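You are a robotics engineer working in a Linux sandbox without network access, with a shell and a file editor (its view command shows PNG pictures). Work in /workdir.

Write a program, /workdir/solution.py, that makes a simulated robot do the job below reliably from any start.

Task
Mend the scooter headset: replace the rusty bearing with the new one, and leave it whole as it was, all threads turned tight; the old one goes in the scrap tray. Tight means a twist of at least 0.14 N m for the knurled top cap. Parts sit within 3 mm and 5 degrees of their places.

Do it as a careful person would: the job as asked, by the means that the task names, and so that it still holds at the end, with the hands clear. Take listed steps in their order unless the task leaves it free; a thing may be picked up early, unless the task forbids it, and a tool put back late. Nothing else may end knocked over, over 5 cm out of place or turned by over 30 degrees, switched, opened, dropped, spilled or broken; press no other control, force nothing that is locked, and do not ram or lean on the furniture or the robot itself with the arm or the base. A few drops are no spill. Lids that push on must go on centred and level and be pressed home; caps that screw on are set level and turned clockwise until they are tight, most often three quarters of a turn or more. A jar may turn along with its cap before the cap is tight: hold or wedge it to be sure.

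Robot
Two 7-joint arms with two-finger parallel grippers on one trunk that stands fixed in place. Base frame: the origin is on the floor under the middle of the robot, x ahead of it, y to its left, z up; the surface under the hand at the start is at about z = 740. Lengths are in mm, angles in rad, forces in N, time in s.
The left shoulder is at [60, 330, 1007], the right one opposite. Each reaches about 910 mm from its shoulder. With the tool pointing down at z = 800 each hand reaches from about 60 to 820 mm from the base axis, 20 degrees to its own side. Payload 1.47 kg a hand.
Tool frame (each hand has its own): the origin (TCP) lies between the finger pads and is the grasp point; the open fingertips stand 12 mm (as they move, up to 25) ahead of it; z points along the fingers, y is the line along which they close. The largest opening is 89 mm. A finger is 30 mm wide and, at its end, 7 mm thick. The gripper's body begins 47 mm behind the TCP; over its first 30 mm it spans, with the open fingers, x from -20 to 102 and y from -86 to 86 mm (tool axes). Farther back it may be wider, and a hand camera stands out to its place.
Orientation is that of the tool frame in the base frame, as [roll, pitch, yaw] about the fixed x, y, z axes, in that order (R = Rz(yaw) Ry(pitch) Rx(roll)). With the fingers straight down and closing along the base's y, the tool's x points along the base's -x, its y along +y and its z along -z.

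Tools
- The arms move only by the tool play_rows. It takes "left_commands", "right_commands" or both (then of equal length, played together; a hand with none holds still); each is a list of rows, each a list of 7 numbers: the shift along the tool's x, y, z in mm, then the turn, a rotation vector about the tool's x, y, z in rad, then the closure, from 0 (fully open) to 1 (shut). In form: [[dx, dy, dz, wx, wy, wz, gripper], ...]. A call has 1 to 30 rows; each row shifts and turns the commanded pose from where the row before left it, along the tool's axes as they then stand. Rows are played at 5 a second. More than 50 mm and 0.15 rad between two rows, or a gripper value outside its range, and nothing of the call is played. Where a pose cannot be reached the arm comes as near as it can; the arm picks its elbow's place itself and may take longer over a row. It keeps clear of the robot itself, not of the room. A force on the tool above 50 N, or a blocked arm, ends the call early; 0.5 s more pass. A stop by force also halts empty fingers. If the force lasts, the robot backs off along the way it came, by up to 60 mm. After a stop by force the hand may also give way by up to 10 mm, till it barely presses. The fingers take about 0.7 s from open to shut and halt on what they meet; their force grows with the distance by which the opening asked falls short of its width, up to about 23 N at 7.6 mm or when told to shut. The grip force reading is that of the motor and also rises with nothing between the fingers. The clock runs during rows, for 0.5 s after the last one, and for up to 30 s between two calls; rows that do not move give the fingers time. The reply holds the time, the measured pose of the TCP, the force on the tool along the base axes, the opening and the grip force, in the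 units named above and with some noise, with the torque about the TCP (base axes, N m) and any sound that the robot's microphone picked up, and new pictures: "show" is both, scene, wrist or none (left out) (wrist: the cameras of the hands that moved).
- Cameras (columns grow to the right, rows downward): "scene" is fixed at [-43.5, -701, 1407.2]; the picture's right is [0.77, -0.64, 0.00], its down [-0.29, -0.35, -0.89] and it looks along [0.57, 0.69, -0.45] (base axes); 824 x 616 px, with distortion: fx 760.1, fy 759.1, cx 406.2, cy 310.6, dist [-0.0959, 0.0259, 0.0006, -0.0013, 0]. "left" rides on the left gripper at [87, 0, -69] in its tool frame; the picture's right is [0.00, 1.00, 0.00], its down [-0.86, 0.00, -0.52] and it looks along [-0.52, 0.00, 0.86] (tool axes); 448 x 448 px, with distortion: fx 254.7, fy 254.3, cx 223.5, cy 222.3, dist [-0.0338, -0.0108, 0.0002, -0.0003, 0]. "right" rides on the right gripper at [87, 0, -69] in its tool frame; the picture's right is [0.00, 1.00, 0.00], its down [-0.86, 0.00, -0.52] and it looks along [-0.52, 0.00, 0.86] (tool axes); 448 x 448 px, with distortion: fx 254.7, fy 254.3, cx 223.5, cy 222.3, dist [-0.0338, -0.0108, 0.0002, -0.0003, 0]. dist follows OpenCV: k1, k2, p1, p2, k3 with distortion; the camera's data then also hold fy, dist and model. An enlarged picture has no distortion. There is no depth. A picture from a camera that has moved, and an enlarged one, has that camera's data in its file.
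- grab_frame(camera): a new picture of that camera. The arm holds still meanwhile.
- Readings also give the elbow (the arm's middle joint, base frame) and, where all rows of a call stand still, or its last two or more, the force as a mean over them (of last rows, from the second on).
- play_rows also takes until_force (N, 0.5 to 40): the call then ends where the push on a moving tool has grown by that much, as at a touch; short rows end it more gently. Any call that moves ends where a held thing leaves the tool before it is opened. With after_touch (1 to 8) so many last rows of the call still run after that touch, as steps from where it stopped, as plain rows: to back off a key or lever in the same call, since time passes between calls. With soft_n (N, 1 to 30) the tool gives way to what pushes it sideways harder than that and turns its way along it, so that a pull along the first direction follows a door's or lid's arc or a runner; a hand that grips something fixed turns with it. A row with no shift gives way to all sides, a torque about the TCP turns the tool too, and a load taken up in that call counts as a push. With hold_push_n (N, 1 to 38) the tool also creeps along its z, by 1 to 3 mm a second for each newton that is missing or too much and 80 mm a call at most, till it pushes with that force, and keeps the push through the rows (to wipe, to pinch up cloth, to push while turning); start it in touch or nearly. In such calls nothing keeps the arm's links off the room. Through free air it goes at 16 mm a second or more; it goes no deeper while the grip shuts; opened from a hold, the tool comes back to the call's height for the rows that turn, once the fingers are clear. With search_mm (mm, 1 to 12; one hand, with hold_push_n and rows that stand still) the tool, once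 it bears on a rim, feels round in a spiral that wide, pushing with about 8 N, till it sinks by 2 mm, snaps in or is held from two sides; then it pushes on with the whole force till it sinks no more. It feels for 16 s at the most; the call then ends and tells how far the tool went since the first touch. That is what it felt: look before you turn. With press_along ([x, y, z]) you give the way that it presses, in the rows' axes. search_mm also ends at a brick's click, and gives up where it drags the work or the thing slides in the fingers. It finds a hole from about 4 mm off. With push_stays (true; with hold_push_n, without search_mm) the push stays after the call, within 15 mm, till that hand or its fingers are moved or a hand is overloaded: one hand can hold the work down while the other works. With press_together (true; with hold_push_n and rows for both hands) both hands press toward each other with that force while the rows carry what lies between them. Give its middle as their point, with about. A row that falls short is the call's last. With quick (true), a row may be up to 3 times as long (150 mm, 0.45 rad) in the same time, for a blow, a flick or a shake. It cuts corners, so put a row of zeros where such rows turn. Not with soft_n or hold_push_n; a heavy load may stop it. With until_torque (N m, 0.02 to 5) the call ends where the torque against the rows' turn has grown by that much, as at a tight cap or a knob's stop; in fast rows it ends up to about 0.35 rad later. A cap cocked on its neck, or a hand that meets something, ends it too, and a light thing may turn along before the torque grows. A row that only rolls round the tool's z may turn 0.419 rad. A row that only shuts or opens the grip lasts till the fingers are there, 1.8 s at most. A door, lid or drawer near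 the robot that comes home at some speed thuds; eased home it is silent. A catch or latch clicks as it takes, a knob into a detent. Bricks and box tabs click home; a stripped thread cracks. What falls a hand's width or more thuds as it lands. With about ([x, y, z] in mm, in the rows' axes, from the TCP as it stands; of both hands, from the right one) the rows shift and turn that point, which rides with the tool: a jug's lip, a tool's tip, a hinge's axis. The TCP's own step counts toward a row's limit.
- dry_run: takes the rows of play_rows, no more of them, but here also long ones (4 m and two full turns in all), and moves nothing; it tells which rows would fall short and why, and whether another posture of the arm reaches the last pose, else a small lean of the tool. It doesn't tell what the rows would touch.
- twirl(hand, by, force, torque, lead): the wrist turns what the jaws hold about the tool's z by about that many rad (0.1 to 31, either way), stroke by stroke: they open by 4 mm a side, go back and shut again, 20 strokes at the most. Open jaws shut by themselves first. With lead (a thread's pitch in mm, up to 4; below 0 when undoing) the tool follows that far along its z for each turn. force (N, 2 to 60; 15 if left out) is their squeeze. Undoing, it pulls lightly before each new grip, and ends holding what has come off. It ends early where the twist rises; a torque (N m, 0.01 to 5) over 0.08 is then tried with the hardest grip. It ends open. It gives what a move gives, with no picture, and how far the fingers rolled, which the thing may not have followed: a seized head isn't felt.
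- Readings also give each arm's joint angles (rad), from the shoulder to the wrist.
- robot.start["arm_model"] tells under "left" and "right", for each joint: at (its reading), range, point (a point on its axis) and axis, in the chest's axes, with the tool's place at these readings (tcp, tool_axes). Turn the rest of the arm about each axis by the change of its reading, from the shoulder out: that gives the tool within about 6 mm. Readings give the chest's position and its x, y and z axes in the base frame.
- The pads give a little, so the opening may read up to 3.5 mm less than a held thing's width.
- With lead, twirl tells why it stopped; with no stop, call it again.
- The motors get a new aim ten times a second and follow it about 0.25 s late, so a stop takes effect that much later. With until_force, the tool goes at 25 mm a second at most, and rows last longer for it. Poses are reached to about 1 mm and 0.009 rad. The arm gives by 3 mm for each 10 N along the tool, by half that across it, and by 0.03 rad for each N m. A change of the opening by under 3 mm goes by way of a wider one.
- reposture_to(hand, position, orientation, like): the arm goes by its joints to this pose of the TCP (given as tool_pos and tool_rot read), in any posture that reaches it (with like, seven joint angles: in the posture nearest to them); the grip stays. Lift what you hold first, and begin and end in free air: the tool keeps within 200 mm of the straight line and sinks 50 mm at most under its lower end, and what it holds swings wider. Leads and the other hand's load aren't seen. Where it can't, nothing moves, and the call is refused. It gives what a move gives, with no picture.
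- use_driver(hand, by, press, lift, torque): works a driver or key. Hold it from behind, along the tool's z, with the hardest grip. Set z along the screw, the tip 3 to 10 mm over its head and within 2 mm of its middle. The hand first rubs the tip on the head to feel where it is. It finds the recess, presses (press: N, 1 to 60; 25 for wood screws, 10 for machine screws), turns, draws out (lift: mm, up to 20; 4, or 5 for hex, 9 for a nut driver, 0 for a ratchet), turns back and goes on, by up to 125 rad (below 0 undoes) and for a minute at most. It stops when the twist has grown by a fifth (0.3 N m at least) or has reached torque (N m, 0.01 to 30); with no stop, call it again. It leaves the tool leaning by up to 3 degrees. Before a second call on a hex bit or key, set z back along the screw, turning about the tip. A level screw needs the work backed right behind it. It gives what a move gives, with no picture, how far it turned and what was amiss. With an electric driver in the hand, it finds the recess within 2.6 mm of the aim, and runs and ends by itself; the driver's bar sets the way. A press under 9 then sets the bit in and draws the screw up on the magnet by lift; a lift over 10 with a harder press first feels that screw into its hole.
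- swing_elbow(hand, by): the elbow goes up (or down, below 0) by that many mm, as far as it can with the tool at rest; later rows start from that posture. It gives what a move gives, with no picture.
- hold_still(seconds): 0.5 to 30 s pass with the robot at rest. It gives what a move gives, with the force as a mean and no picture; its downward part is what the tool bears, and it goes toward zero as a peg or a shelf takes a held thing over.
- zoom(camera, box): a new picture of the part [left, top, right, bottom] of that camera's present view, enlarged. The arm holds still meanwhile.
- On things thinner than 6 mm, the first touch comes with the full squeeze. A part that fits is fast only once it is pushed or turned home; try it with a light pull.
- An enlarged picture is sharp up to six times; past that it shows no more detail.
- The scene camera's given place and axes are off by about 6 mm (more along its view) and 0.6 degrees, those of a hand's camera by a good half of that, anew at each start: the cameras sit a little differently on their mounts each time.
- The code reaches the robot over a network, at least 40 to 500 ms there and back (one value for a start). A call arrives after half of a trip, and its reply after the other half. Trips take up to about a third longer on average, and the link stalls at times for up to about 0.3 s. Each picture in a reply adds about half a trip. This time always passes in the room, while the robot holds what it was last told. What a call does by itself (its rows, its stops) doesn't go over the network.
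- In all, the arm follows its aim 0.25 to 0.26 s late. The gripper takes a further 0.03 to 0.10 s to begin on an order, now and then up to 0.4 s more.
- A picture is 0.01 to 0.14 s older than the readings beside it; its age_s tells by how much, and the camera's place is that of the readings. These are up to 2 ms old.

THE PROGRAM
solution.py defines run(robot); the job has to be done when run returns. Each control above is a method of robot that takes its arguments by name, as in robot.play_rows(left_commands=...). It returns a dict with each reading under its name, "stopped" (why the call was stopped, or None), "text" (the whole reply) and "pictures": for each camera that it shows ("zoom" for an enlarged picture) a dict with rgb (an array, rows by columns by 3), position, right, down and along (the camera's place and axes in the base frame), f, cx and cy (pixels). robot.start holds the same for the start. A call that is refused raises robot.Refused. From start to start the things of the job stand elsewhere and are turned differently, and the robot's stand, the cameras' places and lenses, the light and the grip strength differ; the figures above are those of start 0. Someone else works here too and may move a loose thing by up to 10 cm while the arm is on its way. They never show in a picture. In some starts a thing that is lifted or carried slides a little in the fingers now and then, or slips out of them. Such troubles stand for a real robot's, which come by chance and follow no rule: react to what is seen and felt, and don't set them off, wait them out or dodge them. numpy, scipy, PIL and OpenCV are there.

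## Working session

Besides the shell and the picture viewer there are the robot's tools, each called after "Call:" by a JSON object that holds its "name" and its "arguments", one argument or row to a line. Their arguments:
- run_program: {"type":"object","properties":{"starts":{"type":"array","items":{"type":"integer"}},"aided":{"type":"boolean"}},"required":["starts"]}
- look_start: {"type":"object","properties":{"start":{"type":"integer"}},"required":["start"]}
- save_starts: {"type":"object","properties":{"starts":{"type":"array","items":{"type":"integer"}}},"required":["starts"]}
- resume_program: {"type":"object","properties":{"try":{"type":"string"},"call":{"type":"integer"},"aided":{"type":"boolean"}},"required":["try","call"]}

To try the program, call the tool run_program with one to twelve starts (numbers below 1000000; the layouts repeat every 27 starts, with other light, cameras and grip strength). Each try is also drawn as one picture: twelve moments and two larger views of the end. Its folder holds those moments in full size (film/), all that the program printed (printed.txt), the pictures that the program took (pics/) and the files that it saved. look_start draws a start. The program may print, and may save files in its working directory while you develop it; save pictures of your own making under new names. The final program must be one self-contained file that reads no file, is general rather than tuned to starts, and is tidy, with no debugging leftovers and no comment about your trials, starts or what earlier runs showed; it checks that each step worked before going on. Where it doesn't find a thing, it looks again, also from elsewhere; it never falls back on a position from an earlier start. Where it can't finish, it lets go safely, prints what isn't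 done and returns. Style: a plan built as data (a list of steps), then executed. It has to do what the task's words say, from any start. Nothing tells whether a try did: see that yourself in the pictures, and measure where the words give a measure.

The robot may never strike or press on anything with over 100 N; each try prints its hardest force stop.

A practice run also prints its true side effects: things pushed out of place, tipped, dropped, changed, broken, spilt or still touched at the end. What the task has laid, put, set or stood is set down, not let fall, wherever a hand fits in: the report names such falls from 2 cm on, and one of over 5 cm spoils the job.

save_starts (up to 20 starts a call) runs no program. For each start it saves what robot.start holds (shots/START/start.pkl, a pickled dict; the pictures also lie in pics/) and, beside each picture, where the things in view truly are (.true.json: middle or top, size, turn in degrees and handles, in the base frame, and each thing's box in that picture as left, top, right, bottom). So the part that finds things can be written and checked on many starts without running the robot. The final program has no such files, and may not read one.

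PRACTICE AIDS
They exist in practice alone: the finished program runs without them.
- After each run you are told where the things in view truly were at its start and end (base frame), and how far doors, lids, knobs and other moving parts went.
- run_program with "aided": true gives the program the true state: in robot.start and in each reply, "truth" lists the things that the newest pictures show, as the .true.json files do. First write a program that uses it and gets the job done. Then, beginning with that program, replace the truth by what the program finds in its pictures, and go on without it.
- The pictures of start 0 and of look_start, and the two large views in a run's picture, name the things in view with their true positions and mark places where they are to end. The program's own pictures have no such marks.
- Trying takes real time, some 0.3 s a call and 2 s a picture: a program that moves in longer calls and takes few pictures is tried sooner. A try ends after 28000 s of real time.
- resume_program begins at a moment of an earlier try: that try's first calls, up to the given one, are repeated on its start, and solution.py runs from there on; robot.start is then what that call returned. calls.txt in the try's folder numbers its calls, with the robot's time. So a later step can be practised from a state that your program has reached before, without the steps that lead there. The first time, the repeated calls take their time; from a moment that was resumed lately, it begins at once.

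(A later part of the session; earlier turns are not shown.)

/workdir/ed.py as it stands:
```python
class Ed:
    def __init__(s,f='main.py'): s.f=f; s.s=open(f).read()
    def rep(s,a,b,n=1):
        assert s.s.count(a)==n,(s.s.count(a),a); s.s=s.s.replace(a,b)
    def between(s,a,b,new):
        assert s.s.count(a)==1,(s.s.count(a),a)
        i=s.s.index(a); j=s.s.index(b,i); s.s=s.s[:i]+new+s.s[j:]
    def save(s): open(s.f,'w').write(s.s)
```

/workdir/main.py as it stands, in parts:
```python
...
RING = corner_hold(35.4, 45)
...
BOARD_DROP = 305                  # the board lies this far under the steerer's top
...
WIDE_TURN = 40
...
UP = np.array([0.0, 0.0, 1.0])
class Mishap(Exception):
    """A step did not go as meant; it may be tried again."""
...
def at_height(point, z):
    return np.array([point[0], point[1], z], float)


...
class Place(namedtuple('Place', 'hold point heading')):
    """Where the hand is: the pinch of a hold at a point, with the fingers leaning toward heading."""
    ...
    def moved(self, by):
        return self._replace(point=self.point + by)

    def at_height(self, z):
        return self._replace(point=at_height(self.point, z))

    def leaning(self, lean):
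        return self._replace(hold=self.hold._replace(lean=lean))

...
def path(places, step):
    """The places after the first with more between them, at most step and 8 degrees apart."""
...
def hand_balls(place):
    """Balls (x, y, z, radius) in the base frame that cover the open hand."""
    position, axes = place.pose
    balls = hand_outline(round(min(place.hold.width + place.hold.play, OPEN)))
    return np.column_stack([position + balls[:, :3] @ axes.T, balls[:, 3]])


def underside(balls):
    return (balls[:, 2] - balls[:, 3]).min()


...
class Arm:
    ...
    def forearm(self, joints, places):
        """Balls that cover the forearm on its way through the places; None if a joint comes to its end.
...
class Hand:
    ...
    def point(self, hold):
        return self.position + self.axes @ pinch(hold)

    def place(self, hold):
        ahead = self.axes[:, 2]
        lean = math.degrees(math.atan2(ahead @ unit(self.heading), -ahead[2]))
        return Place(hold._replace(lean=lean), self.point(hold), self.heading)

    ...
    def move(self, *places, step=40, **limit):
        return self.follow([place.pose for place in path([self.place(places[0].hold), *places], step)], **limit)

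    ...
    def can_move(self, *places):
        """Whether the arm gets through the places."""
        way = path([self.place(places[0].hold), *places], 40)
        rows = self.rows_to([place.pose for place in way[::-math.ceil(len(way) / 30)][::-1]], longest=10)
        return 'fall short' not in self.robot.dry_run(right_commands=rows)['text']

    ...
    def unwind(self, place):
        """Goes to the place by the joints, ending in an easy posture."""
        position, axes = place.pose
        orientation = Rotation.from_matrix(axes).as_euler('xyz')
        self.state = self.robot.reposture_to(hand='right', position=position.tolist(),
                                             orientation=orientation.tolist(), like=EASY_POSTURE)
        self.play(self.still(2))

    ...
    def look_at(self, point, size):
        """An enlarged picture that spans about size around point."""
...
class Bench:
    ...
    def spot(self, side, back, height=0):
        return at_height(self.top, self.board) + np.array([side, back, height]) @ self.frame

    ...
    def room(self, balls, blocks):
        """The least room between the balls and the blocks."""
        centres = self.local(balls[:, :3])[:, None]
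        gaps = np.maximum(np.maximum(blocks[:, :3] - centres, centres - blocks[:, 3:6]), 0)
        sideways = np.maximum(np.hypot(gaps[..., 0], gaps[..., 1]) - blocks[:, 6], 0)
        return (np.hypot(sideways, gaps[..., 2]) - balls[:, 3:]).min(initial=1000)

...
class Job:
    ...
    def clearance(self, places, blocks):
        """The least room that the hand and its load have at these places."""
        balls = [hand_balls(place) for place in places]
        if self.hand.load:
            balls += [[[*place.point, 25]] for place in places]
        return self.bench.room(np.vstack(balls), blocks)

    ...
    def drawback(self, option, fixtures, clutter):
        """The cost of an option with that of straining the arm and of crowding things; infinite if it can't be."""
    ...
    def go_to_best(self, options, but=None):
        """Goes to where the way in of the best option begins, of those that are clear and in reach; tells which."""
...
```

```bash
cd /workdir && python3 - <<'E'
import re,glob,numpy as np
for r in sorted(glob.glob('runs/023_*')+glob.glob('runs/020_*')):
    Q=np.array([eval(m)[:7] for m in re.findall(r' q(\[[^]]*\])',open(r+'/log.txt').read())][2:])
    print(r[-3:],Q.min(0),Q.max(0))
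E
```

```text
rt0 [-0.02 -0.63 -1.73  1.58 -1.6  -0.11 -2.88] [1.45 0.78 0.81 2.84 1.99 1.62 2.15]
t13 [-0.29 -0.46 -0.77  1.54 -0.81  0.25 -2.93] [0.76 0.56 0.46 2.83 1.82 1.62 1.53]
t24 [-0.42 -0.42 -0.3   1.16 -0.82  0.13 -2.7 ] [0.98 0.87 0.88 2.7  1.58 1.62 1.48]
rt3 [-0.4  -0.42 -0.63  1.   -0.71  0.15 -2.64] [1.25 0.99 0.8  2.38 1.49 1.62 1.42]
rt5 [-0.28 -0.63 -1.96  1.59 -1.73  0.24 -2.89] [1.52 0.83 0.9  2.86 2.01 1.62 2.13]
rt9 [-2.34 -0.75 -1.73  1.58 -0.8  -0.18 -2.77] [1.5  0.84 2.76 2.98 1.93 1.62 1.52]
200 [-1.92 -0.88 -0.63  0.89 -0.73 -0.35 -2.55] [1.39 1.12 2.44 2.58 1.67 1.62 1.42]
201 [-0.02 -0.48 -0.73  1.53 -1.52  0.29 -2.79] [0.8  0.72 0.38 2.78 1.82 1.61 2.01]
202 [-0.4  -0.47 -0.9   1.54 -0.81  0.16 -2.96] [0.78 0.62 0.59 2.84 1.79 1.62 1.53]
203 [-0.37 -0.42 -0.64  1.3  -1.53  0.05 -2.73] [1.15 0.76 0.85 2.54 1.68 1.62 2.07]
204 [-0.44 -0.42 -0.62  1.   -0.79  0.18 -2.64] [1.17 0.88 0.79 2.37 1.5  1.62 1.63]
205 [-0.44 -0.43 -0.73  1.04 -1.68  0.16 -2.66] [1.18 0.82 0.81 2.38 1.51 1.62 2.21]
206 [-0.43 -0.42 -0.61  1.05 -0.73  0.15 -2.65] [1.25 0.98 0.8  2.38 1.93 1.62 1.43]
207 [-0.3  -0.42 -0.4   0.94 -0.7   0.17 -2.63] [1.15 0.85 0.47 2.68 1.98 1.62 1.4 ]
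208 [-0.27 -0.42 -0.31  1.2  -1.85 -0.1  -2.67] [1.13 0.92 0.96 2.73 1.77 1.62 2.09]
209 [-0.45 -0.42 -0.67  1.02 -0.69  0.16 -2.68] [1.27 0.81 0.81 2.37 1.74 1.62 1.38]
210 [-0.42 -0.42 -0.38  1.04 -0.72  0.16 -2.64] [1.03 0.82 0.81 2.38 1.46 1.62 1.43]
211 [-0.34 -0.42 -0.61  1.3  -1.43  0.06 -2.73] [1.13 0.75 0.86 2.55 1.67 1.62 2.  ]
```

```bash
cd /workdir && python3 - <<'E'
from ed import Ed
e=Ed()
e.rep("ELBOW_RANGE = (0.3, 2.95)  ","ELBOW_RANGE = (0.45, 3.0)  ")
e.rep("from collections import namedtuple","from collections import deque, namedtuple")
e.rep("""        self.bench = None
        self.offset""","""        self.bench = None
        self.trail = deque(maxlen=3)          # the last ways that the hand went
        self.offset""")
e.between("    def clearance(self, places, blocks):","    def drawback(self",'''    def clearance(self, places, blocks):
        """The least room that the hand and its load have at these places."""
        balls = [hand_balls(place) for place in places]
        if self.hand.load:
            balls += [[[*place.point, 25]] for place in places]
        return self.bench.room(np.vstack(balls), blocks)

    def arm_follows(self, places, blocks):
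        """Whether the arm gets through the places, clear of the blocks and of the robot itself."""
        hand, bench = self.hand, self.bench
        balls = self.arm.forearm(hand.joints, path([hand.place(places[0].hold), *places], 30))
        if balls is None or underside(balls) < bench.board + 10:
            return False
        return bench.room(balls, blocks) >= min(10, bench.room(balls[:4], blocks) - 3) and hand.can_move(*places)

    def route(self, place, way_in=np.zeros(3)):
        """A clear way to where the way in to the place begins: up, across and down, as low as can be; or None.

        Wide turns are made high up, where the wrist is well bent, and with the tool upright if need be.
        """
        start, end = self.hand.place(place.hold), place.moved(-way_in)
        blocks, top = self.bench.blocks(), self.bench.top[2]
        needed = np.clip(self.clearance([end], blocks) - 1, 0, 8)
        low = max(start.point[2], end.point[2])
        least = max(low, top + 20) if abs(end.heading - start.heading) > WIDE_TURN else low
        heights = [z for z in sorted([low + 20, low + 50, low + 110, top + 20, top + 60, top + 100]) if z > least]
        heights = [least] + [z for z in heights if z <= top + 100]
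        plain = [[start.at_height(z), end.at_height(z), end] for z in heights]
        upright = [[start.moved(25 * UP), start.leaning(20).at_height(z), end.leaning(20).at_height(z),
                    end.moved(25 * UP), end] for z in heights if z > low + 60]
        leans_back = min(start.hold.lean, end.hold.lean) < -5 and least > low
        for way in upright + plain if leans_back else plain + upright:
            if self.clearance([way[0], *path(way, 15)], blocks) >= needed and self.arm_follows([*way, place], blocks):
                return way
        return None

    def go(self, way):
        self.trail.append([self.hand.place(way[0].hold), *way])
        self.hand.move(*way)

    def travel(self, place):
        way = self.route(place) or self.ease_arm(always=True) and self.route(place)
        if not way:
            raise Mishap('there is no clear way for the hand')
        self.go(way)

    def ease_arm(self, always=False):
        """Puts the empty arm back in an easy posture if it has wound itself up; True if it did.

        Where no way leads up into free air, the hand first goes back the way it came.
        """
        hand, bench = self.hand, self.bench
        if hand.load or not (always or hand.wound_up):
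            return False
        free_air, blocks = Place(RING, bench.spot(110, 40, BOARD_DROP + 110), bench.front), bench.blocks()
        while True:
            overhead = hand.place(RING).at_height(free_air.point[2])
            way = self.route(free_air) or self.route(overhead) or self.route(overhead.leaning(20))
            if way:
                hand.move(*way)
                hand.unwind(free_air)
                self.trail.clear()
                return True
            if not self.trail:
                return False
            back = self.trail.pop()[::-1]
            if self.clearance(path([hand.place(back[0].hold), *back], 15), blocks) < 0 or not hand.can_move(*back):
                return False
            hand.move(*back)

''')
e.rep("""                if way:
                    self.hand.move(*way)
                    return option
""","""                if way:
                    self.go(way)
                    return option
""")
e.rep("""            if option is None:
                self.ease_arm(always=True)
                option""","""            if option is None and self.ease_arm(always=True):
                option""")
e.rep("        return self.go_to_best(options) and self.hand.look_at(target, size)","""        if self.go_to_best(options) or self.hand.wound_up and self.ease_arm() and self.go_to_best(options):
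            return self.hand.look_at(target, size)
        return None""")
e.rep("self.hand.wound_up and self.ease_arm()","self.ease_arm()")
e.save()
E
export OMP_NUM_THREADS=1 OPENBLAS_NUM_THREADS=1; time timeout 560 python3 mock.py "[26,68,116,14,33,92]+list(range(200,330))"
```

```text
Counter({('top cap', 'ok'): 39, ('bar clamp', 'ok'): 37, ('dust cover', 'ok'): 21, ('gold spacer', 'ok'): 18, ('centring ring', 'ok'): 16, ('centring ring', 'the centring ring is out of reach'): 2, ('bar clamp', 'the bar clamp cannot be taken up'): 1, ('bar clamp', 'the bar clamp is out of reach'): 1, ('top cap', 'the top cap is out of reach'): 1})
grips Counter({2: 60, 3: 39, 1: 26, 4: 6}) dist [ 889. 1611. 2683.] cpu [ 2.  4. 15.] short 1
202 centring ring the centring ring is out of reach [571.0, 66.0] [-10.0, 81.0] 90 23 0 0 3 3 ['outofreach','outofreach','outofreach']
228 centring ring the centring ring is out of reach [621.0, 16.0] [-28.0, 92.0] 180 37 0 0 3 5 ['outofreach','outofreach','outofreach']
285 bar clamp the bar clamp cannot be taken up [471.0, -34.0] [59.0, 142.0] 90 51 29 4204 5 15 [('grip',-15,60,40),('lay',-50,60,[150.0,220.0]),'tofitsaim',('grip',130,20,40),('lay',-25,20,[115.0,120.0]),('grip',155,0,40),('lay',-25,0,[150.0,380.0])]
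300 bar clamp the bar clamp is out of reach [471.0, -34.0] [56.0, 229.0] 90 63 0 0 4 4 ['outofreach','outofreach','outofreach']
304 top cap the top cap is out of reach [521.0, -34.0] [7.0, 143.0] 180 50 0 0 3 2 ['outofreach','outofreach','outofreach']
real	3m11.756s
user	6m16.126s
sys	0m0.261s
```

```bash
cd /workdir && cat main.py dev.py inject.py > solution.py && cp main.py main_v4a.py && python3 -c "import solution"
```

```text
(no output)
```

Call:
{"name": "run_program", "arguments": {
  "starts": [100,101,102,103,104,105,106,107,108,109,110,111],
  "aided": true
}}

```text
start 100: the program ran to its end; ended at 955 s after 598 calls; force stops 0; side effects: none; picture: runs/024_start100/film.png
truly, at the start (base frame, mm): new bearing middle [361.0, 216.0, 766.0], turned -90.0 degrees; black dust cover middle [521.0, 66.0, 993.0], turned -90.0 degrees; gold headset spacer middle [521.0, 66.0, 1004.0], turned -90.0 degrees; purple headset spacer middle [521.0, 66.0, 1013.0], turned -90.0 degrees; orange bar clamp middle [521.0, 61.0, 1038.0], turned -90.0 degrees; knurled top cap middle [521.0, 66.0, 1059.0], turned -90.0 degrees; rusty bearing middle [521.0, 66.0, 981.0], turned -90.0 degrees; scrap tray top [481.0, 244.0, 756.0], turned -14.0 degrees; teal scooter middle [521.0, -144.0, 906.0], turned -90.0 degrees
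truly, at the end (base frame, mm): new bearing middle [521.0, 66.0, 981.0], turned -111.0 degrees; black dust cover middle [521.0, 67.0, 993.0], turned -90.0 degrees; gold headset spacer middle [521.0, 66.0, 1004.0], turned -89.0 degrees; purple headset spacer middle [521.0, 66.0, 1013.0], turned -90.0 degrees; orange bar clamp middle [521.0, 61.0, 1038.0], turned -89.0 degrees; knurled top cap middle [521.0, 67.0, 1064.0], turned -39.0 degrees; rusty bearing middle [481.0, 246.0, 760.0], turned -161.0 degrees; scrap tray top [481.0, 244.0, 756.0], turned -14.0 degrees; teal scooter middle [521.0, -144.0, 906.0], turned -90.0 degrees
  INJECT call 200 gold spacer at [139.2, 0.0, 49.6]
  ! call 200 t364.6 go<carry_down: the gold spacer slipped in the fingers
  INJECT call 344 centring ring at [140.1, -0.9, 225.6]
  ! call 344 t596.1 go<bring:centring: the centring ring slipped in the fingers
  INJECT call 479 bar clamp at [139.3, -0.6, 122.5]
  ! call 479 t788.0 go<bring:bar: the bar clamp slipped in the fingers
  INJECT call 539 top cap at [140.4, -0.0, 51.5]
  ! call 539 t866.0 go<bring:top: the top cap slipped in the fingers
    locate 545-552 top cap [137.3,-17.1,17.7] tilt 41 sure False; miss [1.9,-2.9,5.8] {'size': [38.0,38.0,26.0],'tilt': 41,'foot_top_z': [740.0,787.0]}
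The headset is mended.
calls 598 pics 80 t 955.0

start 101: the program ran to its end; ended at 1141 s after 679 calls; force stops 0; side effects: none; picture: runs/024_start101/film.png
truly, at the start (base frame, mm): new bearing middle [461.0, 116.0, 766.0], turned -90.0 degrees; black dust cover middle [621.0, -34.0, 993.0], turned -90.0 degrees; gold headset spacer middle [621.0, -34.0, 1004.0], turned -90.0 degrees; purple headset spacer middle [621.0, -34.0, 1013.0], turned -90.0 degrees; orange bar clamp middle [621.0, -39.0, 1038.0], turned -90.0 degrees; knurled top cap middle [621.0, -34.0, 1059.0], turned -90.0 degrees; rusty bearing middle [621.0, -34.0, 981.0], turned -90.0 degrees; scrap tray top [583.0, 139.0, 756.0], turned 42.0 degrees
truly, at the end (base frame, mm): new bearing middle [621.0, -34.0, 981.0], turned -96.0 degrees; black dust cover middle [621.0, -34.0, 993.0], turned -90.0 degrees; gold headset spacer middle [621.0, -34.0, 1003.0], turned -90.0 degrees; purple headset spacer middle [621.0, -34.0, 1013.0], turned -50.0 degrees; orange bar clamp middle [621.0, -40.0, 1038.0], turned -90.0 degrees; knurled top cap middle [621.0, -34.0, 1064.0], turned -43.0 degrees; rusty bearing middle [583.0, 139.0, 760.0], turned -110.0 degrees; scrap tray top [583.0, 139.0, 756.0], turned 42.0 degrees; teal scooter middle [621.0, -244.0, 906.0], turned -90.0 degrees
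  INJECT call 170 bar clamp at [140.3, -1.1, 241.8]
  ! call 170 t321.4 go<carry_down: the bar clamp slipped in the fingers
    locate 176-183 bar clamp [99.5,-42.1,20.0] tilt 90 sure False; miss [-4.2,-1.0,1.1] {'size': [53.0,40.0,40.0],'tilt': 90,'foot_top_z': [743.0,798.0]}
    locate 198-202 bar clamp [156.1,18.0,20.0] tilt 90 sure False; miss [-4.9,0.1,2.1] {'size': [53.0,40.0,40.0],'tilt': 90,'foot_top_z': [743.0,798.0]}
  INJECT call 261 purple spacer at [-1.3, -1.4, 341.5]
  ! call 261 t483.2 go<carry_down: the purple spacer slipped in the fingers
  INJECT call 352 centring ring at [139.2, 2.1, 100.1]
  ! call 352 t639.9 go<lay_down:centring: the centring ring slipped in the fingers
  INJECT call 430 new bearing at [34.8, -0.5, 330.7]
  ! call 430 t761.6 go<bring:new: the new bearing slipped in the fingers
The headset is mended.
calls 679 pics 83 t 1141.1

start 102: the program ran to its end; ended at 1281 s after 785 calls; force stops 0; side effects: none; picture: runs/024_start102/film.png
truly, at the start (base frame, mm): new bearing middle [461.0, 116.0, 766.0], turned -90.0 degrees; black dust cover middle [621.0, -34.0, 993.0], turned -90.0 degrees; gold headset spacer middle [621.0, -34.0, 1004.0], turned -90.0 degrees; purple headset spacer middle [621.0, -34.0, 1013.0], turned -90.0 degrees; orange bar clamp middle [621.0, -39.0, 1038.0], turned -90.0 degrees; knurled top cap middle [621.0, -34.0, 1059.0], turned -90.0 degrees; rusty bearing middle [621.0, -34.0, 981.0], turned -90.0 degrees; scrap tray top [582.0, 136.0, 756.0], turned -69.0 degrees
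truly, at the end (base frame, mm): new bearing middle [621.0, -33.0, 981.0], turned -91.0 degrees; black dust cover middle [620.0, -33.0, 993.0], turned -94.0 degrees; gold headset spacer middle [620.0, -33.0, 1003.0], turned -78.0 degrees; purple headset spacer middle [621.0, -33.0, 1013.0], turned -91.0 degrees; orange bar clamp middle [620.0, -39.0, 1038.0], turned -92.0 degrees; knurled top cap middle [620.0, -33.0, 1064.0], turned -104.0 degrees; rusty bearing middle [584.0, 138.0, 760.0], turned -170.0 degrees; scrap tray top [582.0, 136.0, 756.0], turned -69.0 degrees; teal scooter middle [621.0, -243.0, 906.0], turned -90.0 degrees
  INJECT call 128 top cap at [140.7, -3.0, 279.1]
  ! call 128 t257.1 go<carry_down: the top cap slipped in the fingers
    locate 134-159 top cap [91.6,305.0,7.0] tilt 180 sure False; miss [1.1,0.7,-6.6] {'size': [38.0,38.0,26.0],'tilt': 180,'foot_top_z': [752.0,778.0]}
    locate 173-180 top cap [147.9,23.1,17.7] tilt 41 sure False; miss [0.6,-1.6,5.1] {'size': [38.0,38.0,26.0],'tilt': 41,'foot_top_z': [737.0,791.0]}
    locate 254-258 bar clamp [150.9,219.6,20.0] tilt 0 sure True; miss [1.5,7.2,-1.3] {'size': [53.0,40.0,40.0],'tilt': 0,'foot_top_z': [752.0,792.0]}
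  INJECT call 293 gold spacer at [33.9, -0.6, 340.9]
  ! call 293 t512.1 go<carry_down: the gold spacer slipped in the fingers
    locate 299-303 gold spacer [1.9,-3.1,299.9] tilt 0 sure False; miss [1.4,0.5,-4.5] {'size': [36.0,35.0,10.0],'tilt': 33,'foot_top_z': [1037.0,1073.0]}
  ! call 312 t538.5 pick_up:gold<take:gold: the gold spacer is caught on something
  INJECT call 358 dust cover at [139.1, -0.6, 206.8]
  ! call 358 t614.0 go<carry_down: the dust cover slipped in the fingers
  INJECT call 540 gold spacer at [140.5, 0.7, 86.0]
  ! call 540 t901.6 go<bring:gold: the gold spacer slipped in the fingers
    locate 625-635 bar clamp [65.6,238.2,20.0] tilt 90 sure False; miss [-1.8,3.0,-1.3] {'size': [53.0,40.0,40.0],'tilt': 0,'foot_top_z': [752.0,792.0]}
    locate 641-645 bar clamp [63.8,235.7,20.0] tilt 90 sure False; miss [1.0,0.5,-1.3] {'size': [53.0,40.0,40.0],'tilt': 0,'foot_top_z': [752.0,792.0]}
    locate 651-659 bar clamp [63.8,235.1,20.0] tilt 90 sure False; miss [0.9,1.1,-1.3] {'size': [53.0,40.0,40.0],'tilt': 0,'foot_top_z': [752.0,792.0]}
    locate 674-685 bar clamp [145.4,-16.8,20.0] tilt 90 sure False; miss [1.3,6.7,0.7] {'size': [53.0,40.0,40.0],'tilt': 90,'foot_top_z': [743.0,798.0]}
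    locate 700-704 bar clamp [152.5,-2.2,20.0] tilt 90 sure False; miss [-3.8,1.0,0.7] {'size': [53.0,40.0,40.0],'tilt': 90,'foot_top_z': [743.0,798.0]}
    locate 718-729 bar clamp [150.2,-8.2,20.0] tilt 0 sure True; miss [1.5,7.1,-1.3] {'size': [53.0,40.0,40.0],'tilt': 0,'foot_top_z': [752.0,792.0]}
The headset is mended.
calls 785 pics 98 t 1281.1

start 103: the program ran to its end; ended at 1067 s after 675 calls; force stops 0; side effects: none; picture: runs/024_start103/film.png
truly, at the start (base frame, mm): new bearing middle [411.0, 116.0, 766.0], turned -90.0 degrees; black dust cover middle [571.0, -34.0, 993.0], turned -90.0 degrees; gold headset spacer middle [571.0, -34.0, 1004.0], turned -90.0 degrees; purple headset spacer middle [571.0, -34.0, 1013.0], turned -90.0 degrees; orange bar clamp middle [571.0, -39.0, 1038.0], turned -90.0 degrees; knurled top cap middle [571.0, -33.0, 1059.0], turned -90.0 degrees; rusty bearing middle [571.0, -34.0, 981.0], turned -90.0 degrees; scrap tray top [553.0, 122.0, 756.0], turned -83.0 degrees; teal scooter middle [571.0, -244.0, 906.0], turned -90.0 degrees
truly, at the end (base frame, mm): new bearing middle [571.0, -34.0, 981.0], turned -90.0 degrees; black dust cover middle [571.0, -33.0, 993.0], turned -86.0 degrees; gold headset spacer middle [571.0, -33.0, 1003.0], turned -90.0 degrees; purple headset spacer middle [571.0, -34.0, 1013.0], turned -86.0 degrees; orange bar clamp middle [571.0, -39.0, 1038.0], turned -90.0 degrees; knurled top cap middle [571.0, -33.0, 1064.0], turned -34.0 degrees; rusty bearing middle [554.0, 123.0, 760.0], turned -171.0 degrees; scrap tray top [553.0, 122.0, 756.0], turned -83.0 degrees; teal scooter middle [571.0, -243.0, 906.0], turned -90.0 degrees
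  INJECT call 120 top cap at [138.3, -2.4, 49.3]
  ! call 120 t235.0 go<carry_down: the top cap slipped in the fingers
  INJECT call 376 dust cover at [68.4, -0.5, 330.7]
  ! call 376 t633.7 go<bring:dust: the dust cover slipped in the fingers
  INJECT call 487 purple spacer at [140.5, -0.1, 331.0]
  ! call 487 t795.1 go<bring:purple: the purple spacer slipped in the fingers
  INJECT call 546 bar clamp at [141.8, 0.8, 231.1]
  ! call 546 t872.4 go<bring:bar: the bar clamp slipped in the fingers
    locate 552-565 bar clamp [175.7,-42.5,20.0] tilt 90 sure False; miss [7.4,1.1,1.2] {'size': [53.0,40.0,40.0],'tilt': 90,'foot_top_z': [743.0,798.0]}
The headset is mended.
calls 675 pics 87 t 1066.9

start 104: the program ran to its end; ended at 861 s after 501 calls; force stops 0; side effects: rusty bearing is still touched; picture: runs/024_start104/film.png
truly, at the start (base frame, mm): new bearing middle [461.0, 116.0, 766.0], turned -90.0 degrees; black dust cover middle [621.0, -34.0, 993.0], turned -90.0 degrees; gold headset spacer middle [621.0, -34.0, 1004.0], turned -90.0 degrees; purple headset spacer middle [621.0, -34.0, 1013.0], turned -90.0 degrees; orange bar clamp middle [621.0, -39.0, 1038.0], turned -90.0 degrees; knurled top cap middle [621.0, -33.0, 1059.0], turned -90.0 degrees; rusty bearing middle [621.0, -34.0, 981.0], turned -90.0 degrees; scrap tray top [606.0, 176.0, 756.0], turned 90.0 degrees
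truly, at the end (base frame, mm): new bearing middle [461.0, 116.0, 766.0], turned -90.0 degrees; blue centring ring middle [436.0, -96.0, 756.0], turned -132.0 degrees; black dust cover middle [468.0, 47.0, 757.0], turned -90.0 degrees; gold headset spacer middle [471.0, -153.0, 757.0], turned -89.0 degrees; purple headset spacer middle [473.0, -214.0, 757.0], turned -90.0 degrees; orange bar clamp middle [468.0, 199.0, 772.0], turned -89.0 degrees; knurled top cap middle [473.0, -294.0, 765.0], turned 13.0 degrees; rusty bearing middle [470.0, -42.0, 791.0], turned -38.0 degrees; scrap tray top [606.0, 176.0, 756.0], turned 90.0 degrees; repair board middle [546.0, -114.0, 787.0], turned -90.0 degrees; teal scooter middle [621.0, -244.0, 906.0], turned -90.0 degrees; scrap tray middle [606.0, 176.0, 764.0], turned -90.0 degrees
oot_top_z': [752.0,761.0]}
    locate 312-320 centring ring [66.2,-21.7,4.5] tilt 180 sure False; miss [-0.9,-1.1,-0.2] {'size': [38.0,37.0,9.0],'tilt': 180,'foot_top_z': [752.0,761.0]}
  ! call 377 t649.9 go<scrap:rusty: the rusty bearing slipped in the fingers
    locate 382-433 rusty bearing [58.8,-140.6,24.8] tilt 90 sure False; miss [2.5,2.1,3.1] {'size': [42.0,42.0,9.0],'tilt': 90,'foot_top_z': [751.0,795.0]}
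    locate 433-440 rusty bearing [58.3,-141.8,24.8] tilt 90 sure False; miss [3.0,3.3,3.1] {'size': [42.0,42.0,9.0],'tilt': 90,'foot_top_z': [751.0,795.0]}
  ! call 451 t779.7 lay_down:rusty<pick_up:rusty: the arm was stopped (stopped in row 13 (right hand): the arm was blocked (forearm on somet
  ! call 456 t787.3 lay_down:rusty<recover:rusty: the arm was stopped (stopped in row 14 (right hand): the arm was blocked (forearm on somet
  ! call 461 t795.5 lay_down:rusty<recover:rusty: the arm was stopped (stopped in row 14 (right hand): the arm was blocked (forearm on somet
  ! call 466 t803.7 lay_down:rusty<recover:rusty: the arm was stopped (stopped in row 13 (right hand): the arm was blocked (forearm on somet
  ! call 471 t811.9 lay_down:rusty<recover:rusty: the arm was stopped (stopped in row 14 (right hand): the arm was blocked (forearm on somet
  ! call 476 t820.1 lay_down:rusty<recover:rusty: the arm was stopped (stopped in row 13 (right hand): the arm was blocked (forearm on somet
  ! call 481 t828.2 lay_down:rusty<recover:rusty: the arm was stopped (stopped in row 13 (right hand): the arm was blocked (forearm on somet
  ! call 486 t836.4 lay_down:rusty<recover:rusty: the arm was stopped (stopped in row 13 (right hand): the arm was blocked (forearm on somet
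  ! call 491 t844.5 lay_down:rusty<recover:rusty: the arm was stopped (stopped in row 13 (right hand): the arm was blocked (forearm on somet
  ! call 496 t852.6 lay_down:rusty<recover:rusty: the arm was stopped (stopped in row 13 (right hand): the arm was blocked (forearm on somet
  ! call 501 t860.6 lay_down:rusty<recover:rusty: the arm was stopped (stopped in row 12 (right hand): the arm was blocked (forearm on somet
Stopped because the arm was stopped (stopped in row 14 (right hand): the arm was blocked (forearm on something outside); the commanded pose is now the measured one). Not done: put the rusty bearing in the scrap tray; fit the new bearing; fit the centring ring; fit the dust cover; fit the gold spacer; fit the purple spacer; fit the bar clamp; cap
calls 501 pics 61 t 860.6

start 105: the program ran to its end; ended at 1127 s after 576 calls; force stops 0; side effects: none; picture: runs/024_start105/film.png
truly, at the start (base frame, mm): new bearing middle [411.0, 166.0, 766.0], turned -90.0 degrees; black dust cover middle [571.0, 16.0, 993.0], turned -90.0 degrees; gold headset spacer middle [571.0, 16.0, 1004.0], turned -90.0 degrees; purple headset spacer middle [571.0, 16.0, 1013.0], turned -90.0 degrees; orange bar clamp middle [571.0, 11.0, 1038.0], turned -90.0 degrees; knurled top cap middle [571.0, 16.0, 1059.0], turned -90.0 degrees; rusty bearing middle [571.0, 16.0, 981.0], turned -90.0 degrees; scrap tray top [418.0, -31.0, 756.0], turned 89.0 degrees; teal scooter middle [571.0, -194.0, 906.0], turned -90.0 degrees
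truly, at the end (base frame, mm): new bearing middle [570.0, 16.0, 981.0], turned -92.0 degrees; black dust cover middle [571.0, 16.0, 993.0], turned -87.0 degrees; gold headset spacer middle [570.0, 17.0, 1003.0], turned -90.0 degrees; purple headset spacer middle [570.0, 16.0, 1013.0], turned -95.0 degrees; orange bar clamp middle [570.0, 11.0, 1038.0], turned -90.0 degrees; knurled top cap middle [570.0, 16.0, 1064.0], turned -38.0 degrees; rusty bearing middle [418.0, -30.0, 760.0], turned -89.0 degrees; scrap tray top [418.0, -31.0, 756.0], turned 89.0 degrees; teal scooter middle [571.0, -194.0, 906.0], turned -90.0 degrees
  INJECT call 155 bar clamp at [150.0, -280.0, 50.0]
  ! call 155 t341.9 go<lay_down:bar: the bar clamp slipped in the fingers
  INJECT call 197 purple spacer at [139.4, -80.6, 194.3]
  ! call 197 t423.6 go<carry_down: the purple spacer slipped in the fingers
  INJECT call 264 dust cover at [149.5, 320.1, 50.2]
  ! call 264 t558.5 go<lay_down:dust: the dust cover slipped in the fingers
  INJECT call 361 new bearing at [139.1, -79.5, 131.2]
  ! call 361 t741.1 go<bring:new: the new bearing slipped in the fingers
The headset is mended.
calls 576 pics 78 t 1127.0

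start 106: the program ran to its end; ended at 1166 s after 605 calls; force stops 0; side effects: none; picture: runs/024_start106/film.png
truly, at the start (base frame, mm): new bearing middle [311.0, 166.0, 766.0], turned -90.0 degrees; black dust cover middle [471.0, 16.0, 993.0], turned -90.0 degrees; gold headset spacer middle [471.0, 16.0, 1004.0], turned -90.0 degrees; purple headset spacer middle [471.0, 16.0, 1013.0], turned -90.0 degrees; orange bar clamp middle [471.0, 11.0, 1038.0], turned -90.0 degrees; knurled top cap middle [471.0, 16.0, 1059.0], turned -90.0 degrees; rusty bearing middle [471.0, 16.0, 981.0], turned -90.0 degrees; scrap tray top [300.0, 58.0, 756.0], turned -171.0 degrees; teal scooter middle [471.0, -194.0, 906.0], turned -90.0 degrees
truly, at the end (base frame, mm): new bearing middle [471.0, 16.0, 981.0], turned -100.0 degrees; black dust cover middle [471.0, 16.0, 993.0], turned 10.0 degrees; gold headset spacer middle [471.0, 17.0, 1003.0], turned -90.0 degrees; purple headset spacer middle [471.0, 16.0, 1013.0], turned -92.0 degrees; orange bar clamp middle [471.0, 11.0, 1038.0], turned -89.0 degrees; knurled top cap middle [471.0, 16.0, 1064.0], turned -35.0 degrees; rusty bearing middle [303.0, 58.0, 760.0], turned -91.0 degrees; scrap tray top [300.0, 58.0, 756.0], turned -171.0 degrees; teal scooter middle [471.0, -194.0, 906.0], turned -90.0 degrees
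  INJECT call 191 purple spacer at [150.0, 360.0, 100.2]
  ! call 191 t404.8 go<lay_down:purple: the purple spacer slipped in the fingers
  INJECT call 273 dust cover at [139.6, 60.0, 157.9]
  ! call 273 t572.6 go<carry_down: the dust cover slipped in the fingers
  INJECT call 452 gold spacer at [138.7, 60.1, 99.8]
  ! call 452 t908.6 go<bring:gold: the gold spacer slipped in the fingers
  INJECT call 504 purple spacer at [138.8, 59.4, 260.9]
  ! call 504 t999.4 go<bring:purple: the purple spacer slipped in the fingers
The headset is mended.
calls 605 pics 79 t 1166.1

start 107: the program ran to its end; ended at 965 s after 578 calls; force stops 0; side effects: none; picture: runs/024_start107/film.png
truly, at the start (base frame, mm): new bearing middle [361.0, 166.0, 766.0], turned -90.0 degrees; black dust cover middle [521.0, 16.0, 993.0], turned -90.0 degrees; gold headset spacer middle [521.0, 16.0, 1004.0], turned -90.0 degrees; purple headset spacer middle [521.0, 16.0, 1013.0], turned -90.0 degrees; orange bar clamp middle [521.0, 11.0, 1038.0], turned -90.0 degrees; knurled top cap middle [521.0, 16.0, 1059.0], turned -90.0 degrees; rusty bearing middle [521.0, 16.0, 981.0], turned -90.0 degrees; scrap tray top [479.0, 178.0, 756.0], turned 163.0 degrees; teal scooter middle [521.0, -194.0, 906.0], turned -90.0 degrees
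truly, at the end (base frame, mm): new bearing middle [521.0, 16.0, 981.0], turned -109.0 degrees; black dust cover middle [521.0, 16.0, 993.0], turned -89.0 degrees; gold headset spacer middle [521.0, 16.0, 1003.0], turned -89.0 degrees; purple headset spacer middle [521.0, 16.0, 1013.0], turned -88.0 degrees; orange bar clamp middle [521.0, 10.0, 1038.0], turned -89.0 degrees; knurled top cap middle [521.0, 16.0, 1064.0], turned -42.0 degrees; rusty bearing middle [481.0, 178.0, 760.0], turned -162.0 degrees; scrap tray top [479.0, 178.0, 756.0], turned 163.0 degrees; teal scooter middle [521.0, -194.0, 906.0], turned -90.0 degrees
  INJECT call 161 bar clamp at [140.6, -0.6, 127.0]
  ! call 161 t308.1 go<carry_down: the bar clamp slipped in the fingers
  INJECT call 205 purple spacer at [141.3, -0.1, 90.0]
  ! call 205 t378.9 go<carry_down: the purple spacer slipped in the fingers
  INJECT call 291 centring ring at [140.0, -0.1, 195.6]
  ! call 291 t527.0 go<carry_down: the centring ring slipped in the fingers
  INJECT call 503 bar clamp at [140.1, 0.5, 121.6]
  ! call 503 t860.1 go<bring:bar: the bar clamp slipped in the fingers
The headset is mended.
calls 578 pics 77 t 964.8

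start 108: the program ran to its end; ended at 1778 s after 938 calls; force stops 2, the hardest at 50 N; side effects: top cap on the floor; picture: runs/024_start108/film.png
truly, at the start (base frame, mm): new bearing middle [311.0, 166.0, 766.0], turned -90.0 degrees; black dust cover middle [471.0, 16.0, 993.0], turned -90.0 degrees; gold headset spacer middle [471.0, 16.0, 1004.0], turned -90.0 degrees; purple headset spacer middle [471.0, 16.0, 1013.0], turned -90.0 degrees; orange bar clamp middle [471.0, 11.0, 1038.0], turned -90.0 degrees; knurled top cap middle [471.0, 16.0, 1059.0], turned -90.0 degrees; rusty bearing middle [471.0, 16.0, 981.0], turned -90.0 degrees; scrap tray top [450.0, 174.0, 756.0], turned -149.0 degrees; teal scooter middle [471.0, -194.0, 906.0], turned -90.0 degrees
truly, at the end (base frame, mm): new bearing middle [480.0, 16.0, 981.0], turned -104.0 degrees; black dust cover middle [480.0, 16.0, 993.0], turned -94.0 degrees; gold headset spacer middle [481.0, 16.0, 1003.0], turned -94.0 degrees; purple headset spacer middle [481.0, 16.0, 1013.0], turned -94.0 degrees; orange bar clamp middle [480.0, 11.0, 1038.0], turned -107.0 degrees; knurled top cap middle [-773.0, -320.0, 13.0], turned -115.0 degrees; rusty bearing middle [450.0, 175.0, 760.0], turned 169.0 degrees; scrap tray top [450.0, 174.0, 756.0], turned -149.0 degrees; teal scooter middle [475.0, -194.0, 906.0], turned -90.0 degrees
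    locate 27-33 new bearing [155.8,-153.1,4.5] tilt 0 sure False; miss [-0.9,-1.2,-11.0] {'size': [42.0,42.0,9.0],'tilt': 0,'foot_top_z': [762.0,771.0]}
  INJECT call 380 dust cover at [140.4, -0.3, 296.0]
  ! call 380 t791.5 go<bring:dust: the dust cover slipped in the fingers
  INJECT call 473 purple spacer at [140.7, 1.8, 85.0]
  ! call 473 t954.7 go<bring:purple: the purple spacer slipped in the fingers
  INJECT call 567 top cap at [11.4, -49.9, 335.0]
  ! call 567 t1118.1 go<bring:top: the top cap slipped in the fingers
    locate 573-577 top cap [-0.3,3.9,325.0] tilt 0 sure False; miss [1.3,0.1,8.7] {'size': [38.0,38.0,26.0],'tilt': 35,'foot_top_z': [1045.0,1092.0]}
    locate 587-661 top cap [-162.5,318.9,7.0] tilt 90 sure False; miss [169.1,-316.9,-315.3] {'size': [38.0,38.0,26.0],'tilt': 88,'foot_top_z': [1048.0,1101.0]}
    locate 671-679 top cap [-173.1,302.2,7.0] tilt 90 sure False; miss [179.3,-299.9,-315.3] {'size': [38.0,38.0,26.0],'tilt': 88,'foot_top_z': [1048.0,1101.0]}
  ! call 683 t1337.8 go<pick_up:top: the arm was stopped (stopped in row 9 (right hand): the force on the tool passed its limit
  ! call 790 t1522.1 locate:top<_told:top: the top cap is not to be found
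    truth [-773.0, -320.0, 13.0]
  ! call 806 t1550.4 go<inspect: the arm was stopped (stopped in row 9 (right hand): the force on the tool passed its limit
    truth [-773.0, -320.0, 13.0]
  ! call 900 t1712.7 locate:top<_told:top: the top cap is not to be found
    truth [-773.0, -320.0, 13.0]
  ! call 928 t1758.4 go<inspect: the arm was stopped (stopped in row 7 (right hand): the arm was blocked; the commanded pos
    truth [-773.0, -320.0, 13.0]
Stopped because the arm was stopped (stopped in row 7 (right hand): the arm was blocked; the commanded pose is now the measured one). Not done: cap
calls 938 pics 174 t 1777.7

start 109: the program ran to its end; ended at 1055 s after 602 calls; force stops 0; side effects: none; picture: runs/024_start109/film.png
truly, at the start (base frame, mm): new bearing middle [361.0, 116.0, 766.0], turned -90.0 degrees; black dust cover middle [521.0, -34.0, 993.0], turned -90.0 degrees; gold headset spacer middle [521.0, -34.0, 1004.0], turned -90.0 degrees; purple headset spacer middle [521.0, -34.0, 1013.0], turned -90.0 degrees; orange bar clamp middle [521.0, -39.0, 1038.0], turned -90.0 degrees; knurled top cap middle [521.0, -34.0, 1059.0], turned -90.0 degrees; rusty bearing middle [521.0, -34.0, 981.0], turned -90.0 degrees; scrap tray top [478.0, 123.0, 756.0], turned -154.0 degrees; teal scooter middle [521.0, -244.0, 906.0], turned -90.0 degrees
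truly, at the end (base frame, mm): new bearing middle [522.0, -33.0, 981.0], turned -90.0 degrees; black dust cover middle [522.0, -33.0, 993.0], turned -89.0 degrees; gold headset spacer middle [521.0, -34.0, 1003.0], turned -89.0 degrees; purple headset spacer middle [522.0, -33.0, 1013.0], turned -89.0 degrees; orange bar clamp middle [522.0, -38.0, 1038.0], turned -90.0 degrees; knurled top cap middle [522.0, -33.0, 1064.0], turned -86.0 degrees; rusty bearing middle [481.0, 123.0, 760.0], turned 171.0 degrees; scrap tray top [478.0, 124.0, 756.0], turned -154.0 degrees; teal scooter middle [521.0, -243.0, 906.0], turned -90.0 degrees
  INJECT call 176 bar clamp at [149.2, 183.7, 51.1]
  ! call 176 t346.8 go<lay_down:bar: the bar clamp slipped in the fingers
    locate 182-192 bar clamp [145.9,144.1,20.0] tilt 0 sure True; miss [-1.1,6.9,-0.0] {'size': [53.0,40.0,40.0],'tilt': 0,'foot_top_z': [752.0,792.0]}
    locate 206-210 bar clamp [149.9,221.0,20.0] tilt 0 sure True; miss [-0.5,7.0,-0.0] {'size': [53.0,40.0,40.0],'tilt': 0,'foot_top_z': [752.0,792.0]}
  INJECT call 458 purple spacer at [142.4, 32.5, 50.3]
  ! call 458 t828.7 go<bring:purple: the purple spacer slipped in the fingers
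  INJECT call 547 top cap at [16.0, -57.3, 336.0]
  ! call 547 t968.8 go<bring:top: the top cap slipped in the fingers
    locate 553-557 top cap [8.7,-1.9,325.0] tilt 0 sure False; miss [0.2,1.8,8.0] {'size': [38.0,38.0,26.0],'tilt': 0,'foot_top_z': [1056.0,1082.0]}
The headset is mended.
calls 602 pics 76 t 1055.0

start 110: the program ran to its end; ended at 874 s after 535 calls; force stops 0; side effects: none; picture: runs/024_start110/film.png
truly, at the start (base frame, mm): new bearing middle [311.0, 166.0, 766.0], turned -90.0 degrees; black dust cover middle [471.0, 16.0, 993.0], turned -90.0 degrees; gold headset spacer middle [471.0, 16.0, 1004.0], turned -90.0 degrees; purple headset spacer middle [471.0, 16.0, 1013.0], turned -90.0 degrees; orange bar clamp middle [471.0, 11.0, 1038.0], turned -90.0 degrees; knurled top cap middle [471.0, 16.0, 1059.0], turned -90.0 degrees; rusty bearing middle [471.0, 16.0, 981.0], turned -90.0 degrees; scrap tray top [467.0, 161.0, 756.0], turned 3.0 degrees; teal scooter middle [471.0, -194.0, 906.0], turned -90.0 degrees
truly, at the end (base frame, mm): new bearing middle [311.0, 166.0, 766.0], turned -90.0 degrees; black dust cover middle [471.0, 16.0, 993.0], turned -90.0 degrees; gold headset spacer middle [327.0, -265.0, 797.0], turned -88.0 degrees; purple headset spacer middle [320.0, 94.0, 757.0], turned -90.0 degrees; orange bar clamp middle [323.0, -254.0, 772.0], turned -90.0 degrees; knurled top cap middle [318.0, 272.0, 765.0], turned 12.0 degrees; rusty bearing middle [471.0, 16.0, 981.0], turned -90.0 degrees; scrap tray top [467.0, 161.0, 756.0], turned 3.0 degrees; teal scooter middle [471.0, -194.0, 906.0], turned -90.0 degrees
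  INJECT call 120 top cap at [140.7, 8.4, 50.6]
  ! call 120 t247.8 go<carry_down: the top cap slipped in the fingers
  INJECT call 229 gold spacer at [148.4, 302.5, 101.1]
  ! call 229 t425.4 go<lay_down:gold: the gold spacer slipped in the fingers
  ! call 287 t510.8 locate:gold<_told:gold: the gold spacer is not to be found
    truth [327.0, -265.0, 797.0]
  ! call 346 t596.5 locate:gold<_told:gold: the gold spacer is not to be found
    truth [327.0, -265.0, 797.0]
  ! call 405 t681.1 locate:gold<_told:gold: the gold spacer is not to be found
    truth [327.0, -265.0, 797.0]
  ! call 467 t773.1 locate:gold<_told:gold: the gold spacer is not to be found
    truth [327.0, -265.0, 797.0]
  ! call 529 t865.0 locate:gold<_told:gold: the gold spacer is not to be found
    truth [327.0, -265.0, 797.0]
Stopped because the gold spacer is not to be found. Not done: take off the gold spacer; take off the dust cover; take off the centring ring; put the rusty bearing in the scrap tray; fit the new bearing; fit the centring ring; fit the dust cover; fit the gold spacer; fit the purple spacer; fit the bar clamp; cap
calls 535 pics 115 t 874.0

start 111: the program ran to its end; ended at 976 s after 618 calls; force stops 0; side effects: rusty bearing was dropped, not set down; picture: runs/024_start111/film.png
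truly, at the start (base frame, mm): new bearing middle [461.0, 116.0, 766.0], turned -90.0 degrees; black dust cover middle [621.0, -34.0, 993.0], turned -90.0 degrees; gold headset spacer middle [621.0, -34.0, 1004.0], turned -90.0 degrees; purple headset spacer middle [621.0, -34.0, 1013.0], turned -90.0 degrees; orange bar clamp middle [621.0, -39.0, 1038.0], turned -90.0 degrees; knurled top cap middle [621.0, -34.0, 1059.0], turned -90.0 degrees; rusty bearing middle [621.0, -34.0, 981.0], turned -90.0 degrees; scrap tray top [606.0, 176.0, 756.0], turned 90.0 degrees
truly, at the end (base frame, mm): new bearing middle [620.0, -34.0, 981.0], turned -38.0 degrees; black dust cover middle [620.0, -35.0, 993.0], turned -64.0 degrees; gold headset spacer middle [620.0, -34.0, 1004.0], turned -88.0 degrees; purple headset spacer middle [620.0, -35.0, 1013.0], turned -89.0 degrees; orange bar clamp middle [620.0, -40.0, 1038.0], turned -90.0 degrees; knurled top cap middle [620.0, -34.0, 1064.0], turned -51.0 degrees; rusty bearing middle [602.0, 172.0, 760.0], turned -166.0 degrees; scrap tray top [606.0, 175.0, 756.0], turned 90.0 degrees; teal scooter middle [621.0, -244.0, 906.0], turned -90.0 degrees
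  INJECT call 178 purple spacer at [139.9, 0.0, 266.4]
  ! call 178 t326.7 go<carry_down: the purple spacer slipped in the fingers
  ! call 223 t397.1 lay_down:gold<put_aside:gold: the gold spacer slipped in the fingers
  INJECT call 265 dust cover at [105.1, -0.1, 339.6]
  ! call 265 t463.4 go<carry_down: the dust cover slipped in the fingers
  INJECT call 334 rusty bearing at [130.6, -143.1, 341.1]
  ! call 334 t575.0 go<scrap:rusty: the rusty bearing slipped in the fingers
  INJECT call 361 new bearing at [153.3, -113.9, 50.0]
  ! call 361 t616.5 go<bring:new: the new bearing slipped in the fingers
  ! call 389 t653.5 go<bring:new: the new bearing slipped in the fingers
The headset is mended.
calls 618 pics 80 t 975.9
```

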